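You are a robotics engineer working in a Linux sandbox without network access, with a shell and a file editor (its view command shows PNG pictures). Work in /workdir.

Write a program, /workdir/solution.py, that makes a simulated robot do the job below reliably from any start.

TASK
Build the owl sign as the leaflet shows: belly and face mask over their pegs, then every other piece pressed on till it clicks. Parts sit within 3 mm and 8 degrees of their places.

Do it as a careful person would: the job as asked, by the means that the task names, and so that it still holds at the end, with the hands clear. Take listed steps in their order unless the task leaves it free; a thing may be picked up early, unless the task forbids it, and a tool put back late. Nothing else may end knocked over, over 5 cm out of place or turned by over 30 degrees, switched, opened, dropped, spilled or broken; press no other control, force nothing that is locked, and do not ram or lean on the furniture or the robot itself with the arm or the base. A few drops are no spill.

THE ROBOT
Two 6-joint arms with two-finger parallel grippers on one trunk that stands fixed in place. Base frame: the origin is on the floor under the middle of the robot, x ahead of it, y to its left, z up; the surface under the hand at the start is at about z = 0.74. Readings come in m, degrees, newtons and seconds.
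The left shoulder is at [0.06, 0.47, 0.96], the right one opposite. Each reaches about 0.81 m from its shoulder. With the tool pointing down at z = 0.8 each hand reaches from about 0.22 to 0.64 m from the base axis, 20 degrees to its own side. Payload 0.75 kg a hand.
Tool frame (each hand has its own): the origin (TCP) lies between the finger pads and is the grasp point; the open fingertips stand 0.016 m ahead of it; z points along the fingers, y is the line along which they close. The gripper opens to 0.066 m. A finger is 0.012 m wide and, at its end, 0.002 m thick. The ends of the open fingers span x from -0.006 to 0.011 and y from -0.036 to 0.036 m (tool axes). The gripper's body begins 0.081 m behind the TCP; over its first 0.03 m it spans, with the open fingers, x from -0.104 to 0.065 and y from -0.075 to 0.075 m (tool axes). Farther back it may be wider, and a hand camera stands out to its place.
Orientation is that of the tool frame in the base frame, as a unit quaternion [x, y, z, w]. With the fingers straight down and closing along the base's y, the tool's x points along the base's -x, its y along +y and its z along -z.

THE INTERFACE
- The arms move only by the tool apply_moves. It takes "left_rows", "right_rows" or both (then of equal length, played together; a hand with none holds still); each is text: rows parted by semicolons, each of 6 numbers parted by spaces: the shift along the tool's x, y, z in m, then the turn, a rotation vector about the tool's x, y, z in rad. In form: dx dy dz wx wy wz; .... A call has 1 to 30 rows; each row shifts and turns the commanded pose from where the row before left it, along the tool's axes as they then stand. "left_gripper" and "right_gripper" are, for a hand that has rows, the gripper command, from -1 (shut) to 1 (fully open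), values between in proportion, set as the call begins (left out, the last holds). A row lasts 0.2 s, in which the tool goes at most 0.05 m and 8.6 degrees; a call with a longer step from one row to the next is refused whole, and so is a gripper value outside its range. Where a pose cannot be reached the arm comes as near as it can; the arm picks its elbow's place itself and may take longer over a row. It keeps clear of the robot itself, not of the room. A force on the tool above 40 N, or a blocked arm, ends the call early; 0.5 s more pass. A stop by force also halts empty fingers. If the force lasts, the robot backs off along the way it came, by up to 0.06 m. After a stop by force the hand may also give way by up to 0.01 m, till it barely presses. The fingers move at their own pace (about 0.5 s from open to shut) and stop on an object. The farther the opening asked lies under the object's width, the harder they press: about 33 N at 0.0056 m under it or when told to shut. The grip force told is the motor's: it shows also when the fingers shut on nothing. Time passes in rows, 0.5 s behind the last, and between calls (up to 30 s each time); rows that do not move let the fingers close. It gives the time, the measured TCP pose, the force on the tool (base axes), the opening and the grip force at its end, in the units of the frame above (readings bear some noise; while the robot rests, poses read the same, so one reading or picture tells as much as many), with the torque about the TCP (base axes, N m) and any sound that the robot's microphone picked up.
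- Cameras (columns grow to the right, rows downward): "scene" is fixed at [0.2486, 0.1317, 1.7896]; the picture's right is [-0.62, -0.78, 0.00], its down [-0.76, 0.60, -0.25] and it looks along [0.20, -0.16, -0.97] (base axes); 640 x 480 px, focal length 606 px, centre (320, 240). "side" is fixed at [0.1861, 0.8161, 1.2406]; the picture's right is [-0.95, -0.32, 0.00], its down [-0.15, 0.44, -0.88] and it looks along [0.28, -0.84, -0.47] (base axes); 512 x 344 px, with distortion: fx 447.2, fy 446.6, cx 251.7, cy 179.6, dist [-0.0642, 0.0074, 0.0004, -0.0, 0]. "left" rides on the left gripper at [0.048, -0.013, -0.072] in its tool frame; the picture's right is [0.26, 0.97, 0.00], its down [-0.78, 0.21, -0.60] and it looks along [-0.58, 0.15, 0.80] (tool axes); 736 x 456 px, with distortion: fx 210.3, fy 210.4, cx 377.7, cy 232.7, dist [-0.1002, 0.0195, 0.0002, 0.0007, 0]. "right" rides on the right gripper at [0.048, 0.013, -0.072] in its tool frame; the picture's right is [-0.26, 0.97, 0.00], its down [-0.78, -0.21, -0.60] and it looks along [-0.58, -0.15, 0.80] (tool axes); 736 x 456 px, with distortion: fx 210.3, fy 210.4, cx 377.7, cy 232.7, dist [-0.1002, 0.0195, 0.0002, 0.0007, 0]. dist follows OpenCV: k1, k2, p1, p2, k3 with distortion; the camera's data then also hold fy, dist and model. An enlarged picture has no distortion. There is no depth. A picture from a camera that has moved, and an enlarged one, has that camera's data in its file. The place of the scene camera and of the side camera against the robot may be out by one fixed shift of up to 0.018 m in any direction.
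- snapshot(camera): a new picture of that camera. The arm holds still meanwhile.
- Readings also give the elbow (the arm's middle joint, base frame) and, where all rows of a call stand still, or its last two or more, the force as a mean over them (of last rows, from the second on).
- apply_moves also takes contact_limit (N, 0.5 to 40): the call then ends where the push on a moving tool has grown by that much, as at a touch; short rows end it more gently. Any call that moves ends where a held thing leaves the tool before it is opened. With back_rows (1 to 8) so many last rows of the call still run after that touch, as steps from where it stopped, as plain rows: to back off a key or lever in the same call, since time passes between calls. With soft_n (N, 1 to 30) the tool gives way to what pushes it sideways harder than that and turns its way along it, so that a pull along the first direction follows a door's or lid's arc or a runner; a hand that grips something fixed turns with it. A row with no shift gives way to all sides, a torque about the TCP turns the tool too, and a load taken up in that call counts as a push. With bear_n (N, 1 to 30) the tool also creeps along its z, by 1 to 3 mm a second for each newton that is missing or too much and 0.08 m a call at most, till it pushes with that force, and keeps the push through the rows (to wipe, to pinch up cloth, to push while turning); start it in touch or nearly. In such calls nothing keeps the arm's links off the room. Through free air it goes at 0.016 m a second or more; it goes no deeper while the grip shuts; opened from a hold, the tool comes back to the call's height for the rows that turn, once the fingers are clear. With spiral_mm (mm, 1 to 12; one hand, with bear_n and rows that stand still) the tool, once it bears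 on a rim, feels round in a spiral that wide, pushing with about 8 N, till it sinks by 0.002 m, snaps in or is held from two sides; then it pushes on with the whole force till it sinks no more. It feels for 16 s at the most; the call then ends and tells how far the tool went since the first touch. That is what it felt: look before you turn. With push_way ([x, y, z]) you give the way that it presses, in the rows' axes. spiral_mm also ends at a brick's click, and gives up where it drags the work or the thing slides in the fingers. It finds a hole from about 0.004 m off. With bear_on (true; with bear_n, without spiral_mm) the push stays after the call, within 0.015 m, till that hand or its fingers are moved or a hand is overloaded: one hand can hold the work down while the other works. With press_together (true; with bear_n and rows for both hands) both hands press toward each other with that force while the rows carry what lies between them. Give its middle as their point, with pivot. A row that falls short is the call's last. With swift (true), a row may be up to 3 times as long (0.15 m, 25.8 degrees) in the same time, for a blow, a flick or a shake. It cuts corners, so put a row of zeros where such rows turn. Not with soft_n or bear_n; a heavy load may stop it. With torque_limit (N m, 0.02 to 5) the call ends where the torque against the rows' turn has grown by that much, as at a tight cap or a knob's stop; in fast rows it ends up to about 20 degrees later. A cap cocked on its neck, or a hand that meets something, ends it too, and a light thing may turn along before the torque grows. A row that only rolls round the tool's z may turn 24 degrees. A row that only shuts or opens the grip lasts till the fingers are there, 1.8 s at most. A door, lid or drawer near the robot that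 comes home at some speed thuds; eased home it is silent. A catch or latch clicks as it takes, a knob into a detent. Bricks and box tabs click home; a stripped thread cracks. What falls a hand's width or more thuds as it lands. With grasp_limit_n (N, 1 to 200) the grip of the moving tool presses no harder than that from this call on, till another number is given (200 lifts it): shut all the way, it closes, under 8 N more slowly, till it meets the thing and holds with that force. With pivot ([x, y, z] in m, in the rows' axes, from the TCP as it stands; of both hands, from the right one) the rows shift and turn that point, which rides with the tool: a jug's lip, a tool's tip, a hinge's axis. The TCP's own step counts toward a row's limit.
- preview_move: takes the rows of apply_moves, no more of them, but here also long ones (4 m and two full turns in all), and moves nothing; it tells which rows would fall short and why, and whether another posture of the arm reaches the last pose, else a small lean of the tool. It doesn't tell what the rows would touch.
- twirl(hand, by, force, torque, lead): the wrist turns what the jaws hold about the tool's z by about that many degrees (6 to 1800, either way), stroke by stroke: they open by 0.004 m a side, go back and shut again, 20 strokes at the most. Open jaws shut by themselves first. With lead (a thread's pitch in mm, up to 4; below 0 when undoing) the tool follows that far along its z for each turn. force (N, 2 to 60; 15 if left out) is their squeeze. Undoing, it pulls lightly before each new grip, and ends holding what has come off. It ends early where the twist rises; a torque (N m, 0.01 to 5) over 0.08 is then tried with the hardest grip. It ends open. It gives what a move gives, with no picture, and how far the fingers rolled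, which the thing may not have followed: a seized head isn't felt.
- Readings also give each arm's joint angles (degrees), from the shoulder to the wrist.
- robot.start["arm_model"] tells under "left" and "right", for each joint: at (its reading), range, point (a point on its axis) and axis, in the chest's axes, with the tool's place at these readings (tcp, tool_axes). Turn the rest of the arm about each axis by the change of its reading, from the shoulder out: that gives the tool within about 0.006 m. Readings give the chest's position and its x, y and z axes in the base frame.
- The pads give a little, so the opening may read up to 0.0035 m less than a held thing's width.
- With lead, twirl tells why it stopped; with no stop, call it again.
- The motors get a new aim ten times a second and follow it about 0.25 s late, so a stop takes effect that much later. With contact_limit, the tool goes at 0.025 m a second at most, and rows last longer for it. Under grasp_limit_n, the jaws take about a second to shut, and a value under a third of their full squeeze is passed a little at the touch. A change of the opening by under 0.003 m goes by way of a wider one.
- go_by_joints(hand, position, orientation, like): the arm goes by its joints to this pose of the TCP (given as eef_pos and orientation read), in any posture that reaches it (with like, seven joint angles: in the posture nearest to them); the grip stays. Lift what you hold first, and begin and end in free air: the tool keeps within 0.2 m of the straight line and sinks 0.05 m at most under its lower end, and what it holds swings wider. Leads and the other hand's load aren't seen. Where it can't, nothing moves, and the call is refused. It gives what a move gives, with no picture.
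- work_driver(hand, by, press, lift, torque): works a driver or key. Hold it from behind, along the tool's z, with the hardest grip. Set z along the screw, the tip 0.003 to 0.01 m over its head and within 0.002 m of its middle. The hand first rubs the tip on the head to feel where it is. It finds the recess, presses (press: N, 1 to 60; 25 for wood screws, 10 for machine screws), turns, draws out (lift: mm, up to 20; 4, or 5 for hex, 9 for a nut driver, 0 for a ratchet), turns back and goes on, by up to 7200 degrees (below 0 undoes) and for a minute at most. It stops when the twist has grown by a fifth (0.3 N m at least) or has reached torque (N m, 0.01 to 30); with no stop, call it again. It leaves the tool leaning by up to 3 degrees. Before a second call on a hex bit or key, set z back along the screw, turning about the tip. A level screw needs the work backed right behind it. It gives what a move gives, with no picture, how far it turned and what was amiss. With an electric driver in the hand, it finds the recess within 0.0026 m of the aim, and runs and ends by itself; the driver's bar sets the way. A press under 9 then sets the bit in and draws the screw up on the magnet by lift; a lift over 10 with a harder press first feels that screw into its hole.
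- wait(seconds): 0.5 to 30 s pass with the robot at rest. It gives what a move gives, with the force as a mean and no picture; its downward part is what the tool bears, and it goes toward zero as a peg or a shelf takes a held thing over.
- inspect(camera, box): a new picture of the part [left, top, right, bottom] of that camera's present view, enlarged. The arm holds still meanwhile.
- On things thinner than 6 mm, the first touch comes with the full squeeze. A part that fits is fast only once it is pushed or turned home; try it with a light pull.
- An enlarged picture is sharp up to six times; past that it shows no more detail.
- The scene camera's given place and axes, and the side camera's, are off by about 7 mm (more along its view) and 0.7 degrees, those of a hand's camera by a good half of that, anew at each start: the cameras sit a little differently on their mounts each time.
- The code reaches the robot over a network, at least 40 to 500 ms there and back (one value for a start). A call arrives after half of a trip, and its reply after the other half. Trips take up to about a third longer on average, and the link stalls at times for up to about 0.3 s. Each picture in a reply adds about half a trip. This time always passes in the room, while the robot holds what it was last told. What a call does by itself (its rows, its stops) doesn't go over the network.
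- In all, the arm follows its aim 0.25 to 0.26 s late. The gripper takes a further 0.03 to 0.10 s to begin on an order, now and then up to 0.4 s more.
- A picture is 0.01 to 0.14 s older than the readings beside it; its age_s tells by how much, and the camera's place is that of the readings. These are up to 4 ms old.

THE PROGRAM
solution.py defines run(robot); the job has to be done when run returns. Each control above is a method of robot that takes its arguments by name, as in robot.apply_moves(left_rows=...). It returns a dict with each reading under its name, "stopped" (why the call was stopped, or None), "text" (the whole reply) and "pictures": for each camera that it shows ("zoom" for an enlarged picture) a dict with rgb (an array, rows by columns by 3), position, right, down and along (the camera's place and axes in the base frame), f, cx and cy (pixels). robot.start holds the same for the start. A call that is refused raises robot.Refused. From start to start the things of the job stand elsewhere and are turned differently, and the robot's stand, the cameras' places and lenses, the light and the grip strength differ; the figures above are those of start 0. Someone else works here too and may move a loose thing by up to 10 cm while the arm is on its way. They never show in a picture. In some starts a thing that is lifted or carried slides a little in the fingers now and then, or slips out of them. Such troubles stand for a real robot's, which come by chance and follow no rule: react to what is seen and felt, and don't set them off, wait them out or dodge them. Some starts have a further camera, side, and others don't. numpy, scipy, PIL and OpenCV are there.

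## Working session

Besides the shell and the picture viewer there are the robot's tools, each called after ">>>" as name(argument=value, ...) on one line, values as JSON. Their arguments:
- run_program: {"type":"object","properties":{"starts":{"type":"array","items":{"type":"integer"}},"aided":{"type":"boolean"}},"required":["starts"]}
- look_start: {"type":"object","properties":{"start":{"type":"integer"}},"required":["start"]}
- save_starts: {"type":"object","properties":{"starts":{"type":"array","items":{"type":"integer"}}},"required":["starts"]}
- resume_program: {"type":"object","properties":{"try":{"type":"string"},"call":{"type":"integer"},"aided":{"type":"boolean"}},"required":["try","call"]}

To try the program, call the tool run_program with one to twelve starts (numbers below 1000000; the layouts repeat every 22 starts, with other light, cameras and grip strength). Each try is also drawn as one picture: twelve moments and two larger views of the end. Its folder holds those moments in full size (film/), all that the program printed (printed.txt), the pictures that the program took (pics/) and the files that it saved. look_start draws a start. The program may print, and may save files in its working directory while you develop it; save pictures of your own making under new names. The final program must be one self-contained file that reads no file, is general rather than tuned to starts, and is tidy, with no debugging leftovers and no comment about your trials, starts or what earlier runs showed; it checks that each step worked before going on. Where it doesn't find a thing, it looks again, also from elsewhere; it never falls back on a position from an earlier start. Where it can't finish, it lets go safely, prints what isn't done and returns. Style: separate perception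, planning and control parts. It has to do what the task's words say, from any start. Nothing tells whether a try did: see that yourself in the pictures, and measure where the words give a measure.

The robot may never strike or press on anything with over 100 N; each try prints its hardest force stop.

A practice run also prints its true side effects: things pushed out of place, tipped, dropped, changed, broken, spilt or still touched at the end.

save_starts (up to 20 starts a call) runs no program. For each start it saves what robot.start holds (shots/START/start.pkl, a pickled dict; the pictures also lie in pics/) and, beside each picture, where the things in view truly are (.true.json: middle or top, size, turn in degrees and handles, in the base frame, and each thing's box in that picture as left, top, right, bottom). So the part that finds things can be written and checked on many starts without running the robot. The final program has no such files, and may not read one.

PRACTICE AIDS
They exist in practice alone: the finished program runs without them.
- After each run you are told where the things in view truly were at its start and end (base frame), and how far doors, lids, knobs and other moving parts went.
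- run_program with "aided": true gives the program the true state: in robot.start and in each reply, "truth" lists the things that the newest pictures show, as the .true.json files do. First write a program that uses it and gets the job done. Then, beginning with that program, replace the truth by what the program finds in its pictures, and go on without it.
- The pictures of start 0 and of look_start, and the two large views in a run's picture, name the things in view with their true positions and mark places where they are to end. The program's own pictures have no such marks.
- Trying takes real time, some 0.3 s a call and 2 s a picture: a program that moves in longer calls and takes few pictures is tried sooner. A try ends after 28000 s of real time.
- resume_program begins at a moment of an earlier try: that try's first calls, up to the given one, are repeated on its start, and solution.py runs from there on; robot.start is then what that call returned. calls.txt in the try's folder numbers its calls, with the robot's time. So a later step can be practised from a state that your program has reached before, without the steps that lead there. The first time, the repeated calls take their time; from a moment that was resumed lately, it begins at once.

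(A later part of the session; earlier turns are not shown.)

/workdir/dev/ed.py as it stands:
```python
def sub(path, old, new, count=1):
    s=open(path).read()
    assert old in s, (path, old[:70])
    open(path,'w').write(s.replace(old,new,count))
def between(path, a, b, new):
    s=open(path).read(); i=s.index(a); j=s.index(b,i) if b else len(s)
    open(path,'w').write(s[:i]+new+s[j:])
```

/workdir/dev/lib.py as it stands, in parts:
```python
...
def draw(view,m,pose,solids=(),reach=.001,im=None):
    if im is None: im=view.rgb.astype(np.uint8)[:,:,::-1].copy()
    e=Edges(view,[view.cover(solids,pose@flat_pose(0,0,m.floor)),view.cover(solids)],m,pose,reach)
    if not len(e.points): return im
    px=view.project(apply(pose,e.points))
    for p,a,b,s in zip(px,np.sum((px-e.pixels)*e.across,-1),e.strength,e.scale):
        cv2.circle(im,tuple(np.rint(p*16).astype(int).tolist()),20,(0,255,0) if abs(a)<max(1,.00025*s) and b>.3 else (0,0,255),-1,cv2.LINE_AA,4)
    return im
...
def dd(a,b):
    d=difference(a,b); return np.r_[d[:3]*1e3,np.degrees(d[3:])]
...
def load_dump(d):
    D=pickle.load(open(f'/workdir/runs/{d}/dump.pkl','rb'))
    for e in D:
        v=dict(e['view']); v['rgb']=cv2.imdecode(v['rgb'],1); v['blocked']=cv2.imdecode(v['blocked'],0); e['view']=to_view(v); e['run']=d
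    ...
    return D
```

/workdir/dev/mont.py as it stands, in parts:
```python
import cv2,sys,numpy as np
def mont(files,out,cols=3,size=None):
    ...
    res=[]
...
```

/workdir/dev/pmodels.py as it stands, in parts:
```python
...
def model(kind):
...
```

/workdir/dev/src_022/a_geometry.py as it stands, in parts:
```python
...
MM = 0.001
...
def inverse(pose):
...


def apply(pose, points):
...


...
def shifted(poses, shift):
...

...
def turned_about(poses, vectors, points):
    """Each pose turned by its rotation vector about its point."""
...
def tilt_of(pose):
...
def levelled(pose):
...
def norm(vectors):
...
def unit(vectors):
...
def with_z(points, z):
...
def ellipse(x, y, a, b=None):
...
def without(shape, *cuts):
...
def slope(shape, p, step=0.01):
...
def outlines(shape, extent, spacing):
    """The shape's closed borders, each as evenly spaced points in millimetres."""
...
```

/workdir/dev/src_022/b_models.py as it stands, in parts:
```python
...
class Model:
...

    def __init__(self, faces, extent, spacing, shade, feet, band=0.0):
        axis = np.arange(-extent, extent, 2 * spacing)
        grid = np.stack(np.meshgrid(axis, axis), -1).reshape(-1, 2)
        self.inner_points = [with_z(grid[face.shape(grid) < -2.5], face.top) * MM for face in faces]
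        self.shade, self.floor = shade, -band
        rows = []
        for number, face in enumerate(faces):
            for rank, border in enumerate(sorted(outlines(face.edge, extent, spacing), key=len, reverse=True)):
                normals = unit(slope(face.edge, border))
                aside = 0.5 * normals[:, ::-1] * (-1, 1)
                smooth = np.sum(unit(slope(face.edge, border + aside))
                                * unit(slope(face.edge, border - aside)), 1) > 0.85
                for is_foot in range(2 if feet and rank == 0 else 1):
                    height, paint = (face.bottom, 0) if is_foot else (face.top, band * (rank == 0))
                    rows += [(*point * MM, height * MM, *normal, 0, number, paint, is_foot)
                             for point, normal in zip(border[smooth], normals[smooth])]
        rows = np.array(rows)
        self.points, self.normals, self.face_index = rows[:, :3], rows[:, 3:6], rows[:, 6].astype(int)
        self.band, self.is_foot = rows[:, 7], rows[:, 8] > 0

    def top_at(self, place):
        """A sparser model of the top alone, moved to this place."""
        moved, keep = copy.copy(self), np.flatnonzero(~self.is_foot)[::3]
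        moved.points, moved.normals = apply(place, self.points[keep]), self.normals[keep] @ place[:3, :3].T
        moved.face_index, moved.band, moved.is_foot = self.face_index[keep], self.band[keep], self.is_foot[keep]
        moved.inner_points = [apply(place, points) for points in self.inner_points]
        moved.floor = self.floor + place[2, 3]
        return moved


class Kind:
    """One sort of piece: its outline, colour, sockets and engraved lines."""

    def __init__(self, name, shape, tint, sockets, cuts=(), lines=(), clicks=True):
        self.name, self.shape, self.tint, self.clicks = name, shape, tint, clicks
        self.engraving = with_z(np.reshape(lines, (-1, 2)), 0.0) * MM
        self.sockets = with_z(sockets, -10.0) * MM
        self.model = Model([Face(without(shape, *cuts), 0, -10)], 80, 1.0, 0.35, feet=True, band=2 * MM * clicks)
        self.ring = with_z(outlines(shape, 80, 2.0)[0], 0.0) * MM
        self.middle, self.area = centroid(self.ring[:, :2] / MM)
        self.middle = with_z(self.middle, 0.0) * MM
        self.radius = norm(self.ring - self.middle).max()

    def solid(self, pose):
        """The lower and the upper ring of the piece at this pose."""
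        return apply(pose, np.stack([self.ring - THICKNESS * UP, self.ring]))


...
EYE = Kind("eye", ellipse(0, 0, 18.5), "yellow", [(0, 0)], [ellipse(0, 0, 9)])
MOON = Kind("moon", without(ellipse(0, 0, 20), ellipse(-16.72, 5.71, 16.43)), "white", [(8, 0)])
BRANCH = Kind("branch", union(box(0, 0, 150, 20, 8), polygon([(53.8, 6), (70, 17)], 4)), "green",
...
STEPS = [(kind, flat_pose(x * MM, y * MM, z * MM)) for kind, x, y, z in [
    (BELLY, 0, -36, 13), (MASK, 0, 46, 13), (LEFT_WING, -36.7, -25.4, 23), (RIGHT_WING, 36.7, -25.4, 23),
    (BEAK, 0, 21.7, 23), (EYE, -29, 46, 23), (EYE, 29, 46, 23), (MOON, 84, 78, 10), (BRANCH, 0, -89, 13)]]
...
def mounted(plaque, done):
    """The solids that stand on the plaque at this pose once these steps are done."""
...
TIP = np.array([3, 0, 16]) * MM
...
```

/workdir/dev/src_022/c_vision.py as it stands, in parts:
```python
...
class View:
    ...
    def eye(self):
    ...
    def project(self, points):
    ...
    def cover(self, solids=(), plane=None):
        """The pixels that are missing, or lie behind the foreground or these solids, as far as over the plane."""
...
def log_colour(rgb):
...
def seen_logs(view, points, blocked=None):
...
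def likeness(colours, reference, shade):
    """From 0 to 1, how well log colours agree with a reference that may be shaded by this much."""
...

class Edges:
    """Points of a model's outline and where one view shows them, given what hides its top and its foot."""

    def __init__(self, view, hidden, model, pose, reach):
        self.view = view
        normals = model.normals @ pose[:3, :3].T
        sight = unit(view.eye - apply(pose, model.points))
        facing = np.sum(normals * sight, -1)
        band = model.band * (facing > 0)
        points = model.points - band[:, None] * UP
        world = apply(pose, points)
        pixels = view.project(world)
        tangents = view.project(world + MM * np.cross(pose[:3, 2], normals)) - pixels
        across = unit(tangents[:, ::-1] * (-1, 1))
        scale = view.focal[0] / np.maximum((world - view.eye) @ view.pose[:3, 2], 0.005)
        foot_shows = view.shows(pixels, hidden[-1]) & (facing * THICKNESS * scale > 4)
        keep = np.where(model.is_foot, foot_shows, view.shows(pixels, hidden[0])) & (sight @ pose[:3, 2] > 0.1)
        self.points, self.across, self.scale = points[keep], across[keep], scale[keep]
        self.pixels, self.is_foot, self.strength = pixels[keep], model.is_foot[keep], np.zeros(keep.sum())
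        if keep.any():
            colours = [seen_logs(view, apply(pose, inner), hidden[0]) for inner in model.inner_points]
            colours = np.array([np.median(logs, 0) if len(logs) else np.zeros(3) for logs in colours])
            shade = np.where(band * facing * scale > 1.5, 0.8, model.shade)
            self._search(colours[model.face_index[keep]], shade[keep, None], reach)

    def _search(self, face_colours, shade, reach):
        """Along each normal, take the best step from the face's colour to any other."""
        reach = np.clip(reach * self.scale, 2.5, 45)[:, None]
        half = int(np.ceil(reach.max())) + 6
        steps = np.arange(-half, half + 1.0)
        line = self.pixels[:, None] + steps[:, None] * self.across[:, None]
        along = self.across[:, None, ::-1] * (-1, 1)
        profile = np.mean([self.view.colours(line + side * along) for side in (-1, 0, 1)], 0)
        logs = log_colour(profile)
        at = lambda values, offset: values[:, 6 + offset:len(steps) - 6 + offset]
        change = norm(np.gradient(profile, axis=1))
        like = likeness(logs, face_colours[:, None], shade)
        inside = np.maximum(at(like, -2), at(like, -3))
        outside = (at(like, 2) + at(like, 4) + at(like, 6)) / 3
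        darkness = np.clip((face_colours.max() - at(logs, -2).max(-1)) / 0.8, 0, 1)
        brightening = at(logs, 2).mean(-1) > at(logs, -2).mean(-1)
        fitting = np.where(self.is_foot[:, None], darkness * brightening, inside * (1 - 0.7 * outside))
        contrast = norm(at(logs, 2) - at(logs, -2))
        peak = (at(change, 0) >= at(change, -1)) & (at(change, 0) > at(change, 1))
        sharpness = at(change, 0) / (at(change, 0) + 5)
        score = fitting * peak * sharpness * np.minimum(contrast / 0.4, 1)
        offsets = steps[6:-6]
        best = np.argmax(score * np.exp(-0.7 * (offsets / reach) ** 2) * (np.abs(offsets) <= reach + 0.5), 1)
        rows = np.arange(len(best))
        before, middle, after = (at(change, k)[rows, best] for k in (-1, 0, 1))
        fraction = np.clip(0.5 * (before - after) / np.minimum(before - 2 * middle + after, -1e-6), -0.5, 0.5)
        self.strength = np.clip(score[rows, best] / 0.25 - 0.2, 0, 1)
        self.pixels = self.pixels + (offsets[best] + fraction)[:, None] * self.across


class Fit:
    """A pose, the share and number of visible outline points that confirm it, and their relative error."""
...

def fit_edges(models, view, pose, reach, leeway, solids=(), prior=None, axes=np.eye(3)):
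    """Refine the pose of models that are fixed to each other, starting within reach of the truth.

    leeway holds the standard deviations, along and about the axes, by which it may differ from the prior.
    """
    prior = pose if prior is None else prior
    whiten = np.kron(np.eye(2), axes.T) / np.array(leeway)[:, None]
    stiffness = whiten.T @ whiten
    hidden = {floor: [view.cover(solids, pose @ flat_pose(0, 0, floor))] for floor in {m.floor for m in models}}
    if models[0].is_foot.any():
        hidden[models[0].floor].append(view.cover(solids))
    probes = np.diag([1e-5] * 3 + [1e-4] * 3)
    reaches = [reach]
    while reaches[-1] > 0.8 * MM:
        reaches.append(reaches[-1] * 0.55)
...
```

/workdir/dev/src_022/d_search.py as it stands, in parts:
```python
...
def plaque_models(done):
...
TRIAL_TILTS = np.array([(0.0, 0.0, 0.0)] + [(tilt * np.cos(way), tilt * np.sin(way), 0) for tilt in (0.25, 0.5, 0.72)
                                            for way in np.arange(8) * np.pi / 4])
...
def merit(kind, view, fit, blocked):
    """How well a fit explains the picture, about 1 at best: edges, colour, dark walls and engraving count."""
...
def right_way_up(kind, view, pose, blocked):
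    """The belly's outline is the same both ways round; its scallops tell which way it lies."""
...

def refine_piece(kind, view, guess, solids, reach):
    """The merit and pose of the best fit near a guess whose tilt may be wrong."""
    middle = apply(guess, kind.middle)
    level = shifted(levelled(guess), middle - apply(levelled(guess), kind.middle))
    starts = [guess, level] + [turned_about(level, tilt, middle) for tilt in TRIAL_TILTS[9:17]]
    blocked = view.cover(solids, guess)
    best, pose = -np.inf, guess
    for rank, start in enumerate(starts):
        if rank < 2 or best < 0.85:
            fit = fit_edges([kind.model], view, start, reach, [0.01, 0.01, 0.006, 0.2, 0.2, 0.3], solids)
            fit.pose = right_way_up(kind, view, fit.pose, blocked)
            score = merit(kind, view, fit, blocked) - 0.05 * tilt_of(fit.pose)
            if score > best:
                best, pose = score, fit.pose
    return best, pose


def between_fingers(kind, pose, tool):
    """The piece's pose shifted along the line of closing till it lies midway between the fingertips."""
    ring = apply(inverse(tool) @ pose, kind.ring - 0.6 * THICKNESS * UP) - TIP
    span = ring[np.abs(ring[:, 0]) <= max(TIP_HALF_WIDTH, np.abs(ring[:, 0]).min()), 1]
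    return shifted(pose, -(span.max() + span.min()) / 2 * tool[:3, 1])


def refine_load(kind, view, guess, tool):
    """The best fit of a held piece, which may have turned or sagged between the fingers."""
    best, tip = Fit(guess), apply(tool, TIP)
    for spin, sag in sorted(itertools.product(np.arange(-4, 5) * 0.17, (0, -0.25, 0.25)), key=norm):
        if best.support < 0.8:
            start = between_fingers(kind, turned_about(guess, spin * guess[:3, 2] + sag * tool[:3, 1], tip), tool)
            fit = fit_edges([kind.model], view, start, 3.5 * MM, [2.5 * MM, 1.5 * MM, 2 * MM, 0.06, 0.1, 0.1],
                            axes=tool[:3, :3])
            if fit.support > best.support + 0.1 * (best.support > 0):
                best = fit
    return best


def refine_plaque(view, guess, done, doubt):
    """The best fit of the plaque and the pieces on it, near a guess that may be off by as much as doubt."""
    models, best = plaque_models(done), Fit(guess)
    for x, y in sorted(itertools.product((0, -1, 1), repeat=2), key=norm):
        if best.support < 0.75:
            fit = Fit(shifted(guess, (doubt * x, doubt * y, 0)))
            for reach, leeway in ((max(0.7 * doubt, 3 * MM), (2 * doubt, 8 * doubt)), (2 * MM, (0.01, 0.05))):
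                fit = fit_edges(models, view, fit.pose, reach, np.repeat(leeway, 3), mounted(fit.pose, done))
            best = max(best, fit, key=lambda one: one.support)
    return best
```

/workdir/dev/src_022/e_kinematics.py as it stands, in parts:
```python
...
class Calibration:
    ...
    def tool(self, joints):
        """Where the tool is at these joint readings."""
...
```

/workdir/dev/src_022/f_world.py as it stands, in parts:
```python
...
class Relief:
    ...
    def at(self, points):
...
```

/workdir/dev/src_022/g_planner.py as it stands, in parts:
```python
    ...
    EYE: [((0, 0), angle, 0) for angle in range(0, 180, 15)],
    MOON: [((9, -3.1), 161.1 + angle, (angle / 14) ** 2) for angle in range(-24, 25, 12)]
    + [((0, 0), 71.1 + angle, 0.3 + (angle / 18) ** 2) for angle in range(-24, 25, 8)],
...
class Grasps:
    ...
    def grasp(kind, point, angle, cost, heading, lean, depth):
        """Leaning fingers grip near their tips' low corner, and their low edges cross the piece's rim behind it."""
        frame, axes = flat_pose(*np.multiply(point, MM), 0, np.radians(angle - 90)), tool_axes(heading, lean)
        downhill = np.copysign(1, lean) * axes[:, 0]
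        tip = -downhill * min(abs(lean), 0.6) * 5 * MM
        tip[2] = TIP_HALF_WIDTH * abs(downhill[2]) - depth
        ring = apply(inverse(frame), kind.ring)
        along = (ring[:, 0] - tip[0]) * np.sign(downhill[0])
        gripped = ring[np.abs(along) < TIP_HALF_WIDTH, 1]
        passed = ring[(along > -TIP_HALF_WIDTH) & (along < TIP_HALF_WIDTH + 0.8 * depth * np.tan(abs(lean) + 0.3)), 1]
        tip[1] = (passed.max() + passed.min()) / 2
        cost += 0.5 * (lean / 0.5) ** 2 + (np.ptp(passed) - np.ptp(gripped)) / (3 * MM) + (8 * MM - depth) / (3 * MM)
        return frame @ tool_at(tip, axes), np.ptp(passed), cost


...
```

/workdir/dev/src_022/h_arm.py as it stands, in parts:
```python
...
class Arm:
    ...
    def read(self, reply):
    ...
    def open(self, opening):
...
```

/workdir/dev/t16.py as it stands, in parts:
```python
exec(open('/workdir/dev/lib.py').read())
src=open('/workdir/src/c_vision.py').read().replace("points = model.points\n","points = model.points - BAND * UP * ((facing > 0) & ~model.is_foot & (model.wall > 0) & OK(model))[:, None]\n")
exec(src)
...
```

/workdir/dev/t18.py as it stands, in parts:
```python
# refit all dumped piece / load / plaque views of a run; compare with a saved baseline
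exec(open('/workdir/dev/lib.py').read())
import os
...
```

```bash
cd /workdir && python3 - <<'EOF'
exec(open('dev/ed.py').read())
p='src/b_models.py'
between(p,'    def __init__(self, faces, extent','class Kind:','''    def __init__(self, faces, extent, spacing, shade, feet, band=0.0):
        self.shade, self.floor = shade, -band
        rows = []
        for number, face in enumerate(faces):
            for rank, border in enumerate(sorted(outlines(face.edge, extent, spacing), key=len, reverse=True)):
                normals = unit(slope(face.edge, border))
                aside = 0.5 * normals[:, ::-1] * (-1, 1)
                smooth = np.sum(unit(slope(face.edge, border + aside))
                                * unit(slope(face.edge, border - aside)), 1) > 0.85
                for is_foot in range(2 if feet and rank == 0 else 1):
                    height, paint = (face.bottom, 0) if is_foot else (face.top, band * (rank == 0))
                    rows += [(*point * MM, height * MM, *normal, 0, number, paint, is_foot)
                             for point, normal in zip(border[smooth], normals[smooth])]
        rows = np.array(rows)
        self.points, self.normals, self.face_index = rows[:, :3], rows[:, 3:6], rows[:, 6].astype(int)
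        self.band, self.is_foot = rows[:, 7], rows[:, 8] > 0
        axis = np.arange(-extent, extent, 2 * spacing)
        grid = np.stack(np.meshgrid(axis, axis), -1).reshape(-1, 2)
        self.inner_points = [with_z(grid[face.shape(grid) < -2.5], face.top) * MM for face in faces]
        self.neighbours = np.array([np.argsort(norm(self.inner_points[face] - point))[:21]
                                    for face, point in zip(self.face_index, self.points)])

    def top_at(self, place):
        """A sparser model of the top alone, moved to this place."""
        moved, keep = copy.copy(self), np.flatnonzero(~self.is_foot)[::3]
        for name in ("points", "normals", "face_index", "band", "is_foot", "neighbours"):
            setattr(moved, name, getattr(self, name)[keep])
        moved.points, moved.normals = apply(place, moved.points), moved.normals @ place[:3, :3].T
        moved.inner_points = [apply(place, points) for points in self.inner_points]
        moved.floor = self.floor + place[2, 3]
        return moved


''')
sub(p,'''    """One sort of piece: its outline, colour, sockets and engraved lines."""

    def __init__(self, name, shape, tint, sockets, cuts=(), lines=(), clicks=True):''','''    """One sort of piece: its outline, colour, sockets, engraved lines, and the outline that fingers meet."""

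    def __init__(self, name, shape, tint, sockets, cuts=(), lines=(), clicks=True, felt=None):''')
sub(p,'''        self.ring = with_z(outlines(shape, 80, 2.0)[0], 0.0) * MM
''','''        self.ring, self.felt_ring = (with_z(outlines(s, 80, 2.0)[0], 0.0) * MM for s in (shape, felt or shape))
''')
sub(p,'''"white", [(8, 0)])''','''"white", [(8, 0)],
            felt=without(ellipse(0, 0, 20), ellipse(-22.9, 7.8, 16.43)))''')
sub('src/g_planner.py','ring = apply(inverse(frame), kind.ring)','ring = apply(inverse(frame), kind.felt_ring)')
sub('src/g_planner.py','MOON: [((9, -3.1), 161.1','MOON: [((5.8, -2), 161.1')
sub('src/d_search.py','ring = apply(inverse(tool) @ pose, kind.ring - 0.6','ring = apply(inverse(tool) @ pose, kind.felt_ring - 0.6')

p='src/c_vision.py'
sub(p,'''class Edges:''','''def face_colours(view, blocked, model, pose):
    """For each point of a model's outline, its face's log colour as a whole and as it is lit near that point."""
    colours = np.zeros((len(model.points), 2, 3))
    for number, inner in enumerate(model.inner_points):
        pixels = view.project(apply(pose, inner))
        logs, shows = log_colour(view.colours(pixels)), view.shows(pixels, blocked)
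        if shows.any():
            chosen, whole = model.face_index == number, np.median(logs[shows], 0)
            gap = np.median(((logs - whole) * shows[:, None])[model.neighbours[chosen]], 1)
            brightness = gap.mean(1, keepdims=True)
            colours[chosen, 0] = whole
            colours[chosen, 1] = whole + np.clip(brightness, -1.2, 0.4) + np.clip(gap - brightness, -0.12, 0.12)
    return colours


class Edges:''')
sub(p,'''            colours = [seen_logs(view, apply(pose, inner), hidden[0]) for inner in model.inner_points]
            colours = np.array([np.median(logs, 0) if len(logs) else np.zeros(3) for logs in colours])
            shade = np.where(band * facing * scale > 1.5, 0.8, model.shade)
            self._search(colours[model.face_index[keep]], shade[keep, None], reach)

    def _search(self, face_colours, shade, reach):''','''            shade = np.where(band * facing * scale > 1.5, 0.8, model.shade)
            self._search(face_colours(view, hidden[0], model, pose)[keep], shade[keep, None], reach)

    def _search(self, colours, shade, reach):''')
sub(p,'like = likeness(logs, face_colours[:, None], shade)','like = np.maximum(*(likeness(logs, colours[:, None, k], shade) for k in (0, 1)))')
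sub(p,'(face_colours.max() - at(logs, -2).max(-1))','(colours[:, 0].max() - at(logs, -2).max(-1))')
EOF
(python3 dev/t18.py piece new 022 > /tmp/a.txt & python3 dev/t18.py load new 022 > /tmp/b.txt; wait); cat /tmp/a.txt /tmp/b.txt
```

```text
piece 214 mean 0.975 time 0.33
022_start440 92 piece face mask -0.07->-0.07 [ -4.5   2.8  -1.7 -18.7  -2.7   6.1]
022_start443 330 piece eye 0.82->0.82 [  0.    0.   -0.  -18.3   0.    0. ]
022_start443 365 piece moon 0.69->0.93 [-4.7  2.9  2.2 -3.3 -1.9  0.7]
022_start443 475 piece branch 0.69->0.89 [-0.  -0.   0.   0.1 -0.7  0. ]
022_start443 476 piece branch 0.71->0.89 [ 0.  -0.   0.   0.1 -0.1  0. ]
022_start444 463 piece branch 0.67->0.80 [ 0.   0.  -0.1  0.1  0.3  0. ]
022_start449 404 piece moon 0.81->0.94 [-0.8  0.5  1.  -0.4 -1.   1. ]
022_start450 57 piece belly -0.05->-0.08 [ 0.  -0.4  0.5  1.9  3.4  2.7]
022_start450 382 piece moon 0.65->0.71 [-6.4 -0.5  2.5  2.2 -3.6 -5.1]
022_start450 383 piece moon 0.67->0.67 [-0. -0.  0.  0.  0.  0.]
022_start454 172 piece right wing 1.12->1.18 [-0.2 -0.8 -1.6  5.2  2.7 -1.3]
022_start454 514 piece branch 0.77->0.92 [ 0.1 -0.1 -0.2  1.7  2.4 -0. ]
022_start455 538 piece branch 0.52->0.87 [0.2 0.1 0.2 0.  2.6 0.1]
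022_start455 539 piece branch 0.49->0.88 [0.3 0.1 0.2 0.3 4.9 0.2]
022_start455 556 piece branch 0.52->0.88 [ 0.7  2.3  0.7 -1.3 -0.5  0.1]
022_start455 557 piece branch 0.48->0.87 [0.2 0.1 0.3 0.4 3.8 0.1]
022_start455 574 piece branch 0.51->0.88 [ 3.4 11.4 -1.8  2.9  9.8 -0.1]
022_start455 575 piece branch 0.48->0.87 [0.1 0.  0.3 0.2 2.3 0.1]
022_start455 592 piece branch 0.47->0.87 [ 0.   0.  -0.  -0.   0.3  0. ]
022_start455 610 piece branch 0.48->0.87 [ 0.   0.  -0.  -0.1 -0.1  0. ]
022_start455 611 piece branch 0.48->0.88 [ 0.1  0.2 -0.2 -0.1  2.   0.1]
022_start455 628 piece branch 0.48->0.87 [ 0.   0.   0.  -0.1  0.   0. ]
022_start455 629 piece branch 0.47->0.87 [0.2 0.  0.4 0.  2.5 0.1]
022_start455 646 piece branch 0.57->0.89 [ 2.4  8.  -1.6  2.8  9.8 -0. ]
022_start455 647 piece branch 0.47->0.88 [-0.   0.1  0.  -1.  -2.4  0.1]
022_start455 649 piece branch 0.62->0.87 [ 0.2  0.9  0.3 -0.5  0.1 -0.1]
022_start455 650 piece branch 0.57->0.91 [-0.1  0.1 -0.8 -0.7 -4.4 -0.2]
022_start457 359 piece branch 0.74->0.64 [ -0.9   0.6   3.1  -0.6 -19.4   0. ]
022_start457 385 piece branch 0.69->0.81 [-0.1 -0.   0.1  0.   0.  -0. ]
022_start460 59 piece belly -0.10->-0.11 [ 3.7  0.6 -0.3  3.1 36.4 -4.9]
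022_start461 183 piece right wing -0.00->-0.00 [ 1.6 -2.2 -2.3 -2.4 -2.  -0.6]
load 267 mean 0.971 time 0.1
022_start440 159 load left wing 0.88->1.00 [-0.   0.1 -0.1 -1.2 -0.3  0. ]
022_start440 354 load moon 0.76->0.95 [ 0.   0.  -0.   0.1  0.2 -0.1]
022_start440 416 load branch 0.87->1.00 [ 0.   0.   0.  -0.   0.3 -0. ]
022_start441 126 load face mask 0.83->1.00 [-0.   0.  -0.  -0.1 -0.  -0. ]
022_start441 148 load face mask 0.78->0.99 [ 0.  0.  0. -0. -0.  0.]
022_start441 185 load left wing 0.67->1.00 [-0.   0.  -0.1 -0.  -0.7  0. ]
022_start441 225 load right wing 0.67->0.95 [ 0.1  0.4  0.  -0.9  0.4 -0.3]
022_start441 315 load eye 0.86->1.00 [-0.   0.   0.  -0.1  0.1  0. ]
022_start443 70 load belly 0.81->0.98 [ 0.  -0.  -0.   0.2  0.2  0.1]
022_start443 103 load face mask 0.81->0.97 [-0. -0. -0.  0. -0. -0.]
022_start443 163 load left wing 0.75->1.00 [ 0.  -0.2 -0.1  0.6  0.5 -0.2]
022_start443 434 load branch 0.78->0.96 [ 0.1 -0.  -0.   0.1  0.1  0.1]
022_start443 458 load branch 0.87->1.00 [-0.  -0.  -0.   0.5 -0.2  0. ]
022_start443 461 load branch 0.70->0.99 [-0.1  5.7 -3.2 -6.2  1.2  0.9]
022_start444 122 load face mask 0.84->0.99 [-0.  0. -0.  0. -0. -0.]
022_start444 185 load left wing 0.62->0.98 [-0.  -0.  -0.1 -0.1 -0.1  0.1]
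022_start444 187 load left wing 0.74->0.96 [-0.1 -0.2 -0.1  0.3 -0.1  0.1]
022_start444 224 load right wing 0.88->1.00 [-0.4  0.1  0.1 -0.3 -1.4 -0.1]
022_start444 472 load branch 0.84->0.99 [-0.   0.1  0.1 -0.1 -0.1 -0. ]
022_start446 168 load face mask 0.86->0.99 [-0.  -0.  -0.  -0.   0.1  0. ]
022_start446 251 load left wing 0.74->1.00 [ 0.1  0.2 -0.2 -0.9 -0.4 -0.2]
022_start446 301 load right wing 0.81->0.96 [-0.  -0.   0.   0.2 -0.  -0. ]
022_start446 441 load moon 0.66->0.65 [ 0.1 -0.  -0.   0.   0.1  0.5]
022_start446 551 load branch 0.84->0.92 [-6.6 -0.2  1.9 -3.  -4.1 -1.1]
022_start446 554 load branch 0.57->1.00 [-0.1  5.9 -1.2 -5.1  3.4  2.1]
022_start446 567 load branch 0.62->0.88 [-0.   0.3 -0.2 -0.4  0.4  0.1]
022_start449 89 load belly 0.78->0.98 [ 0.  -0.  -0.   0.3 -0.   0. ]
022_start449 206 load left wing 0.59->0.90 [-0.3  0.1 -0.1  0.2 -0.4 -0.1]
022_start449 241 load right wing 0.64->0.89 [-0.3  0.2  0.1 -0.7 -0.4  0. ]
022_start449 450 load branch 0.88->0.82 [-1.1  0.9  3.2  4.2 -3.6  2.2]
022_start449 474 load branch 0.89->0.84 [ 0.6 -0.3 -0.8  3.1  3.7  0.4]
022_start454 65 load belly 0.68->0.96 [-0.  -0.  -0.   0.  -0.1  0. ]
022_start454 147 load left wing 0.84->0.99 [-0.  -0.   0.   0.  -0.1  0. ]
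022_start454 180 load right wing 0.73->0.97 [ 0.   0.   0.  -0.   0.2 -0. ]
022_start454 183 load right wing 0.86->0.99 [-0.1  0.   0.  -0.3 -0.8  0.1]
022_start454 523 load branch 0.59->0.96 [ 0.1 -0.2  0.1 -0.2  2.   0.3]
022_start454 525 load branch 0.68->0.98 [ 0.   1.3  0.4 -0.7 -0.1  0. ]
022_start454 538 load branch 0.66->0.98 [ 0.1  1.5  0.4 -0.8  0.4  0.1]
022_start455 82 load belly 0.70->0.92 [-0. -0.  0. -0.  0.  0.]
022_start455 147 load face mask 0.65->0.94 [ 0.   0.  -0.  -0.1  0.1 -0. ]
022_start455 271 load right wing 0.76->0.98 [-0.  -0.1  0.1  0.3 -0.4  0. ]
022_start455 342 load beak 0.86->0.89 [ 0.8 -0.8  1.3 -1.1  4.5  0.5]
022_start455 660 load branch 0.66->0.96 [ 0.  -0.  -0.1  0.1  0.7  0.1]
022_start457 152 load left wing 0.63->1.00 [ 0.1  0.1  0.  -0.7  0.3  0.1]
022_start457 188 load right wing 0.76->0.98 [-0.  -0.   0.  -0.1 -0.   0. ]
022_start460 106 load belly 0.69->0.86 [-0.  -0.  -0.   0.1 -0.1  0. ]
022_start460 183 load left wing 0.81->0.99 [ 0.  -0.  -0.   0.1  0.1 -0. ]
022_start460 215 load right wing 0.76->1.00 [ 0.  -0.1 -0.   0.2  0.4  0. ]
022_start461 79 load belly 0.67->0.87 [-0.  -0.  -0.   0.  -0.1  0. ]
```

```bash
cd /workdir && cat > dev/t19.py <<'EOF'
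# draw refits: t19.py out run:n run:n ...
exec(open('/workdir/dev/lib.py').read())
ims=[]; cache={}
for a in sys.argv[2:]:
    d,n=a.split(':'); D=cache.setdefault(d,load_dump(d))
    e=[e for e in D if e['n']==int(n)][0]; v=e['view']
    if e['tag'].startswith('piece'): m,p=refine_piece(e['kind'],v,e['guess'],e['solids'],5*MM); im=draw(v,e['kind'].model,p,e['solids'])
    elif e['tag'].startswith('load'): f=refine_load(e['kind'],v,e['guess'],e['tool']); m,p=f.support,f.pose; im=draw(v,e['kind'].model,p)
    else:
        done=STEPS[:e['done']]; f=refine_plaque(v,e['guess'],done,4*MM); m,p=f.support,f.pose; im=None
        for mod in plaque_models(done): im=draw(v,mod,p,mounted(p,done),im=im)
    cv2.putText(im,f'{a} {m:.2f} tilt {np.degrees(tilt_of(p)):.0f}',(4,18),0,.6,(255,0,255),2); ims.append(im); print(a,e['tag'],f'{m:.2f}',dd(p,e['guess']),dd(p,e['pose']))
mont(ims,f'view/{sys.argv[1]}.png',2 if len(ims)<7 else 3,(640,400) if len(ims)<7 else (552,342))
EOF
python3 dev/t19.py a 022_start457:359 022_start443:330 022_start449:450 022_start446:551 022_start446:441 022_start450:382; awk '$1>=357 && $1<=395' runs/022_start457/out.txt | grep -E "piece|pick|load|survey" | cut -c1-200
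```

```text
022_start457:359 piece branch 0.64 [ -1.07   0.78   2.37  -1.43 -22.83  -0.23] [ -0.86   0.48   2.9   -0.4  -19.33   0.08]
022_start443:330 piece eye 0.82 [-0.22 -1.59 -2.13 -9.42 -0.12 14.84] [  0.02   0.    -0.05 -18.28   0.03  33.76]
022_start449:450 load branch 0.82 [-0.89  1.07 -0.66 -2.34  2.15  1.69] [ 0.14 -0.08 -0.38 -0.25  0.36 -0.16]
022_start446:551 load branch 0.92 [-8.26  1.09  1.62 -8.64 -4.38 -1.65] [-7.84 -0.27  2.48 -3.4  -4.58 -1.19]
022_start446:441 load moon 0.65 [-2.56  2.34  3.55 -4.94 -6.45 10.05] [-0.24  0.06  0.2  -0.34 -0.25 -4.  ]
022_start450:382 piece moon 0.71 [ 1.68 -0.05 -0.66  1.75 -5.79 -4.03] [-6.36 -0.54  2.44  2.15 -3.64 -5.14]
 357  647.8 plaque overview<survey<locate sup 0.97 n 1107 e 0.25 moved [-0.6  0.6 -0.2  0.1  0.  -0. ] 0.4s
 357  647.8 survey plaque [425.    1.8 759. ] 169.9 branch [ 553.2 -298.5  759.6] t3;
 357  647.8 pick branch cost 5.8 right q [ 17.  46.  76.   3.  59. -68.] tip [ 0.  0. -8.] lean 0 w 20.0 0.8s
 359  656.9 piece branch see_piece<size_up<fetch merit 0.75 moved [-0.2  0.3 -0.5 -1.1 -3.5 -0.1] at [ 553.3 -300.9  759. ] tilt 0.6 1.0s
 359  656.9 pick branch cost 5.8 right q [ 18.  44.  80.   0.  54. -66.] tip [ 0. -0. -8.] lean -0 w 20.0 0.9s
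 371  674.0 load branch sup 1.00 n 194 e 0.11 moved [ 0.1  0.5  0.4 -0.2  0.5 -0.3] tilt 0.8 tip [  0.3   0.1 -10.2] 0.1s
 379  691.1 pick branch cost 0.4 left q [-65.  45.  79.  -4.  55.  24.] tip [ 0. -0. -8.] lean -0 w 20.0 0.4s
 384  707.6 piece branch see_piece<size_up<fetch merit 0.72 moved [-0.3 -0.6 -0.7 -0.5 -0.6 -0.1] at [270.6  19.  750. ] tilt 0.7 0.9s
 385  707.6 piece branch see_piece<size_up<fetch merit 0.69 moved [ 0. -0.  0.  0.  0. -0.] at [270.7  19.  750. ] tilt 0.8 0.9s
 385  707.6 pick branch cost 0.6 left q [-65.  45.  80.  -4.  54.  24.] tip [ 0.  0. -8.] lean 0 w 20.0 0.4s
 393  722.4 load branch sup 0.82 n 159 e 0.10 moved [ 0.  -2.3 -0.1  0.4  0.6  0. ] tilt 0.9 tip [ 2.   0.2 -8.1] 0.1s
 395  726.9 load branch sup 0.99 n 192 e 0.13 moved [-0.3 -0.1  0.4  0.1  0.3  0.1] tilt 1.1 tip [ 1.8  0.  -8.6] 0.0s
```

View /workdir/view/a.png

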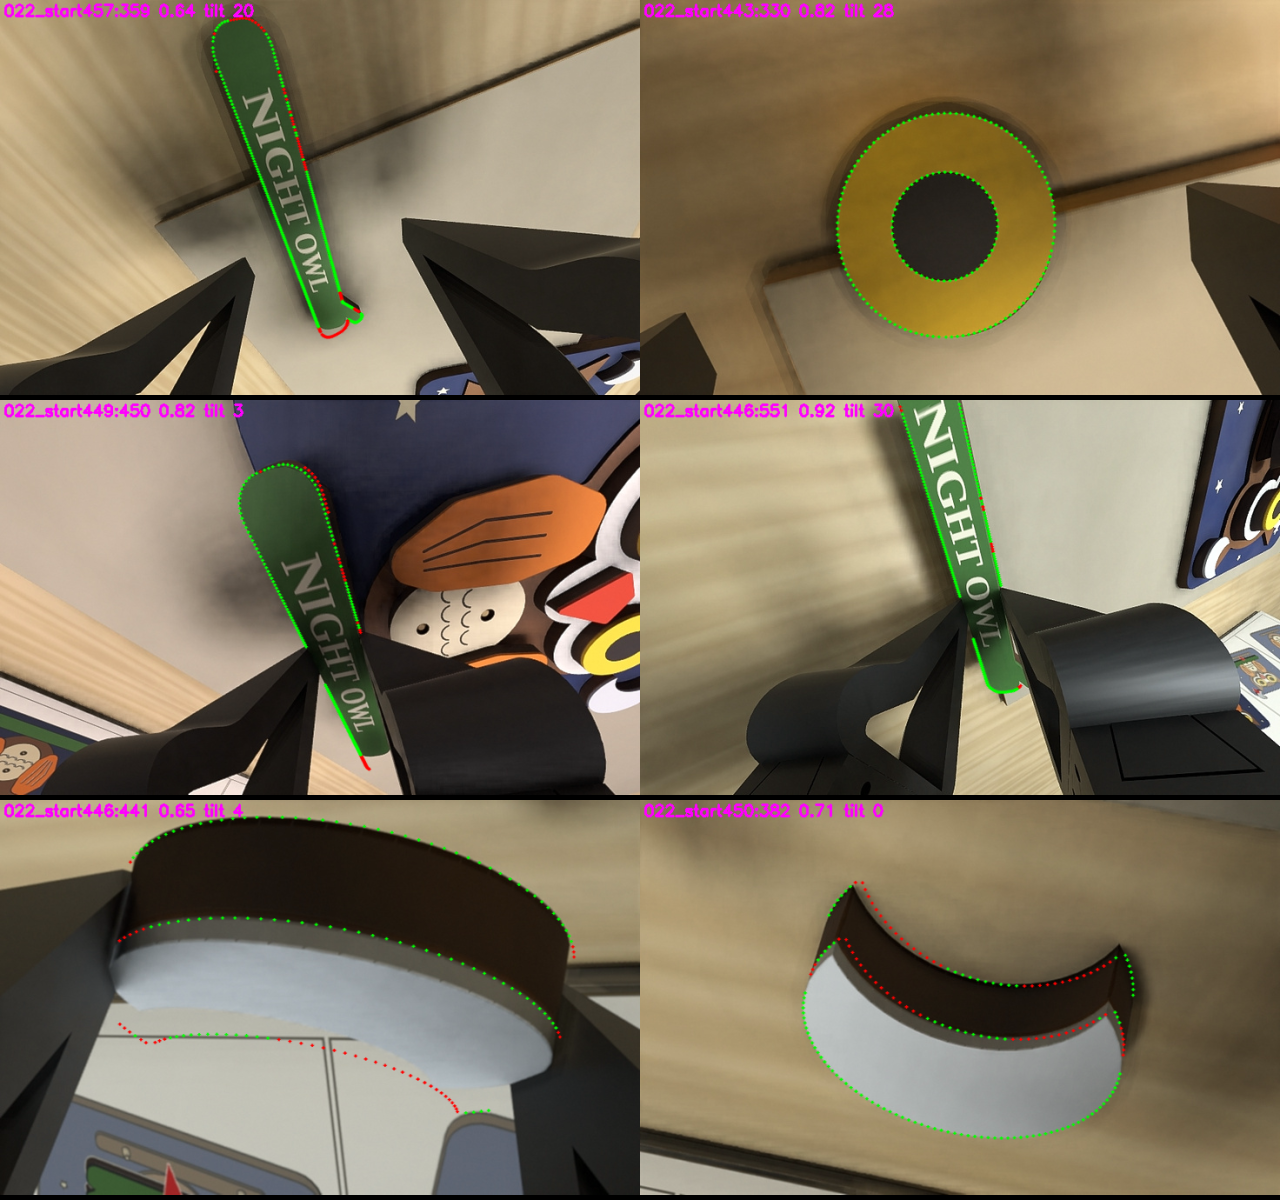

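```bash
cd /workdir && cp /tmp/piece_new.pkl /tmp/piece_old.pkl && cp /tmp/load_new.pkl /tmp/load_old.pkl && python3 - <<'EOF'
exec(open('dev/ed.py').read())
p='src/d_search.py'
between(p,'def refine_piece(','def between_fingers','''def fit_piece(kind, view, pose, reach, leeway, solids=(), axes=np.eye(3)):
    """Fit a piece; if part of its outline is left unexplained, go on from there with a longer reach."""
    fit = fit_edges([kind.model], view, pose, reach, leeway, solids, axes)
    if 0.4 < fit.support < 0.93:
        again = fit_edges([kind.model], view, fit.pose, 9 * MM, leeway, solids, axes)
        return max(fit, again, key=lambda one: one.support)
    return fit


def refine_piece(kind, view, guess, solids, reach):
    """The merit and pose of the best fit near a guess whose tilt may be wrong."""
    middle = apply(guess, kind.middle)
    level = shifted(levelled(guess), middle - apply(levelled(guess), kind.middle))
    starts = [level, guess, level] + [turned_about(level, tilt, middle) for tilt in TRIAL_TILTS[9:17]]
    blocked = view.cover(solids, guess)
    best, pose = -np.inf, guess
    for rank, start in enumerate(starts):
        if rank < 2 or best < 0.85:
            tilt = 0.2 if rank else 0.01
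            fit = fit_piece(kind, view, start, reach, [0.01, 0.01, 0.006, tilt, tilt, 0.3], solids)
            fit.pose = right_way_up(kind, view, fit.pose, blocked)
            score = merit(kind, view, fit, blocked) - 0.08 * tilt_of(fit.pose)
            if score > best:
                best, pose = score, fit.pose
    return best, pose


''')
between(p,'def refine_load(','def refine_plaque','''def refine_load(kind, view, guess, tool):
    """The best fit of a held piece, which may have turned, sagged or slid between the fingers."""
    best, tip = Fit(guess), apply(tool, TIP)
    way = np.cross(tool[:3, 1], guess[:3, 2])
    for spin, sag, slide in sorted(itertools.product(range(-4, 5), (0, -1.2, 1.2), (0, -1.1, 1.1)), key=norm):
        if best.support < (0.93 if norm([spin, sag, slide]) < 1.8 else 0.75) and (abs(spin) < 2 or not sag * slide):
            start = turned_about(guess, 0.17 * spin * guess[:3, 2] + 0.2 * sag * tool[:3, 1], tip)
            start = between_fingers(kind, shifted(start, 5 * MM * slide * way), tool)
            fit = fit_piece(kind, view, start, 3.5 * MM, [2.5 * MM, 1.5 * MM, 2 * MM, 0.06, 0.1, 0.1], (), tool[:3, :3])
            if fit.support > best.support + 0.06 * (best.support > 0):
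                best = fit
    return best


''')
p='src/c_vision.py'
sub(p,'solids=(), prior=None, axes=np.eye(3)):','solids=(), axes=np.eye(3)):')
sub(p,'''by which it may differ from the prior.
    """
    prior = pose if prior is None else prior
''','''by which it may differ from the start.
    """
    prior = pose
''')
EOF
(python3 dev/t18.py piece new 022 > /tmp/a.txt & python3 dev/t18.py load new 022 > /tmp/b.txt; wait); cat /tmp/a.txt /tmp/b.txt
```

```text
piece 214 mean 0.975 time 0.34
022_start440 92 piece face mask -0.07->-0.07 [0. 0. 0. 0. 0. 0.]
022_start444 462 piece branch 0.81->0.77 [-0.1  0.   0.  -0.4 -5.5 -0.2]
022_start446 539 piece branch 0.75->0.73 [ -0.4   1.9  -2.9 -35.    0.4  -0.2]
022_start446 541 piece branch 0.71->0.71 [ -2.1   2.7  -7.6 -38.8   0.2  -0.3]
022_start446 542 piece branch 0.73->0.72 [ -1.9   2.6  -7.2 -39.3   0.1  -0.3]
022_start450 57 piece belly -0.08->-0.09 [0. 0. 0. 0. 0. 0.]
022_start450 383 piece moon 0.67->0.67 [0. 0. 0. 0. 0. 0.]
022_start457 359 piece branch 0.64->0.76 [ 0.9 -0.8 -3.3  0.9 19.6  0. ]
022_start460 59 piece belly -0.11->-0.13 [0. 0. 0. 0. 0. 0.]
022_start461 183 piece right wing -0.00->-0.00 [ 0.5 -0.6 -0.4  0.8  0.5 -0.2]
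load 267 mean 0.972 time 0.31
022_start446 441 load moon 0.65->0.65 [-0.   0.   0.  -0.  -0.1 -0.3]
022_start446 551 load branch 0.92->0.98 [ 8.8  0.4 -3.   2.4  4.9  1.2]
022_start449 450 load branch 0.82->0.91 [ 1.1 -0.9 -3.2 -4.1  3.9 -2.3]
022_start449 474 load branch 0.84->0.92 [-0.7  0.8  4.6  1.9  9.4 -1.4]
022_start450 284 load beak 0.84->0.92 [-0.   0.1 -0.2 -4.5  2.3  0.6]
022_start461 232 load beak 0.93->1.00 [-0.  -0.2 -0.   6.5  1.1  0.7]
```

```bash
cd /workdir && python3 dev/t19.py a 022_start446:539 022_start446:541 022_start444:462 022_start457:359 >/dev/null; python3 dev/mont.py view/b.png 2 640x400 runs/022_start446/o0539_piece.jpg runs/022_start446/o0541_piece.jpg; python3 -c "
import cv2,numpy as np
cv2.imwrite('view/a.png',np.vstack([cv2.imread('view/a.png'),cv2.imread('view/b.png')]))"; awk '$1>=536 && $1<=556' runs/022_start446/out.txt | grep -E "piece|pick|load|survey|close" | cut -c1-200
```

```text
 537 1064.2 plaque overview<survey<locate sup 0.92 n 1054 e 0.21 moved [ 2.   2.  -6.4 -0.6 -0.6 -0.3] 0.3s
 537 1064.2 survey plaque [460.6 -78.6 759. ] -91.2 branch [ 471.3 -429.4  757.1] t36;
 537 1064.2 pick branch cost 0.5 right q [ -8.  41.  98.  36.  64. -33.] tip [-15.9   0.5  -6.4] lean -10 w 20.0 0.3s
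 539 1072.7 piece branch see_piece<size_up<fetch merit 0.75 moved [ 1.2 -2.4 -3.2  2.1 -1.9  0.2] at [ 469.8 -432.2  753.7] tilt 38.3 1.1s
 539 1072.7 pick branch cost 3.2 right q [ -5.  41.  92.  28.  61. -23.] tip [14.1  0.1 -5. ] lean -8 w 20.0 0.4s
 541 1077.0 piece branch see_piece<size_up<fetch merit 0.71 moved [ 0.2 -0.2  0.1  0.3  0.1  0.1] at [ 470.  -432.4  753.8] tilt 38.6 0.9s
 542 1077.0 piece branch see_piece<size_up<fetch merit 0.73 moved [-0. -0.  0. -0. -0. -0.] at [ 470.  -432.4  753.7] tilt 38.5 0.9s
 542 1077.0 pick branch cost 3.2 right q [ -5.  42.  92.  28.  62. -23.] tip [14.1  0.1 -5. ] lean -9 w 20.0 0.4s
 549 1092.5  close r moved [-0.2  1.  -0.1 -0.   0.  -0. ] F [-1.2 -1.6  2.9] w 19.8
 551 1094.9 load branch sup 0.92 n 181 e 0.12 moved [-0.4  1.4 -0.9 -5.3  0.1 -0.2] tilt 33.3 tip [15.7  0.4 -4. ] 0.1s
 554 1104.3 load branch sup 0.67 n 154 e 0.28 moved [-0.4 -7.4  0.3  5.5 -2.3 -2. ] tilt 5.5 tip [ 8.7  0.8 -3.3] 1.0s
```

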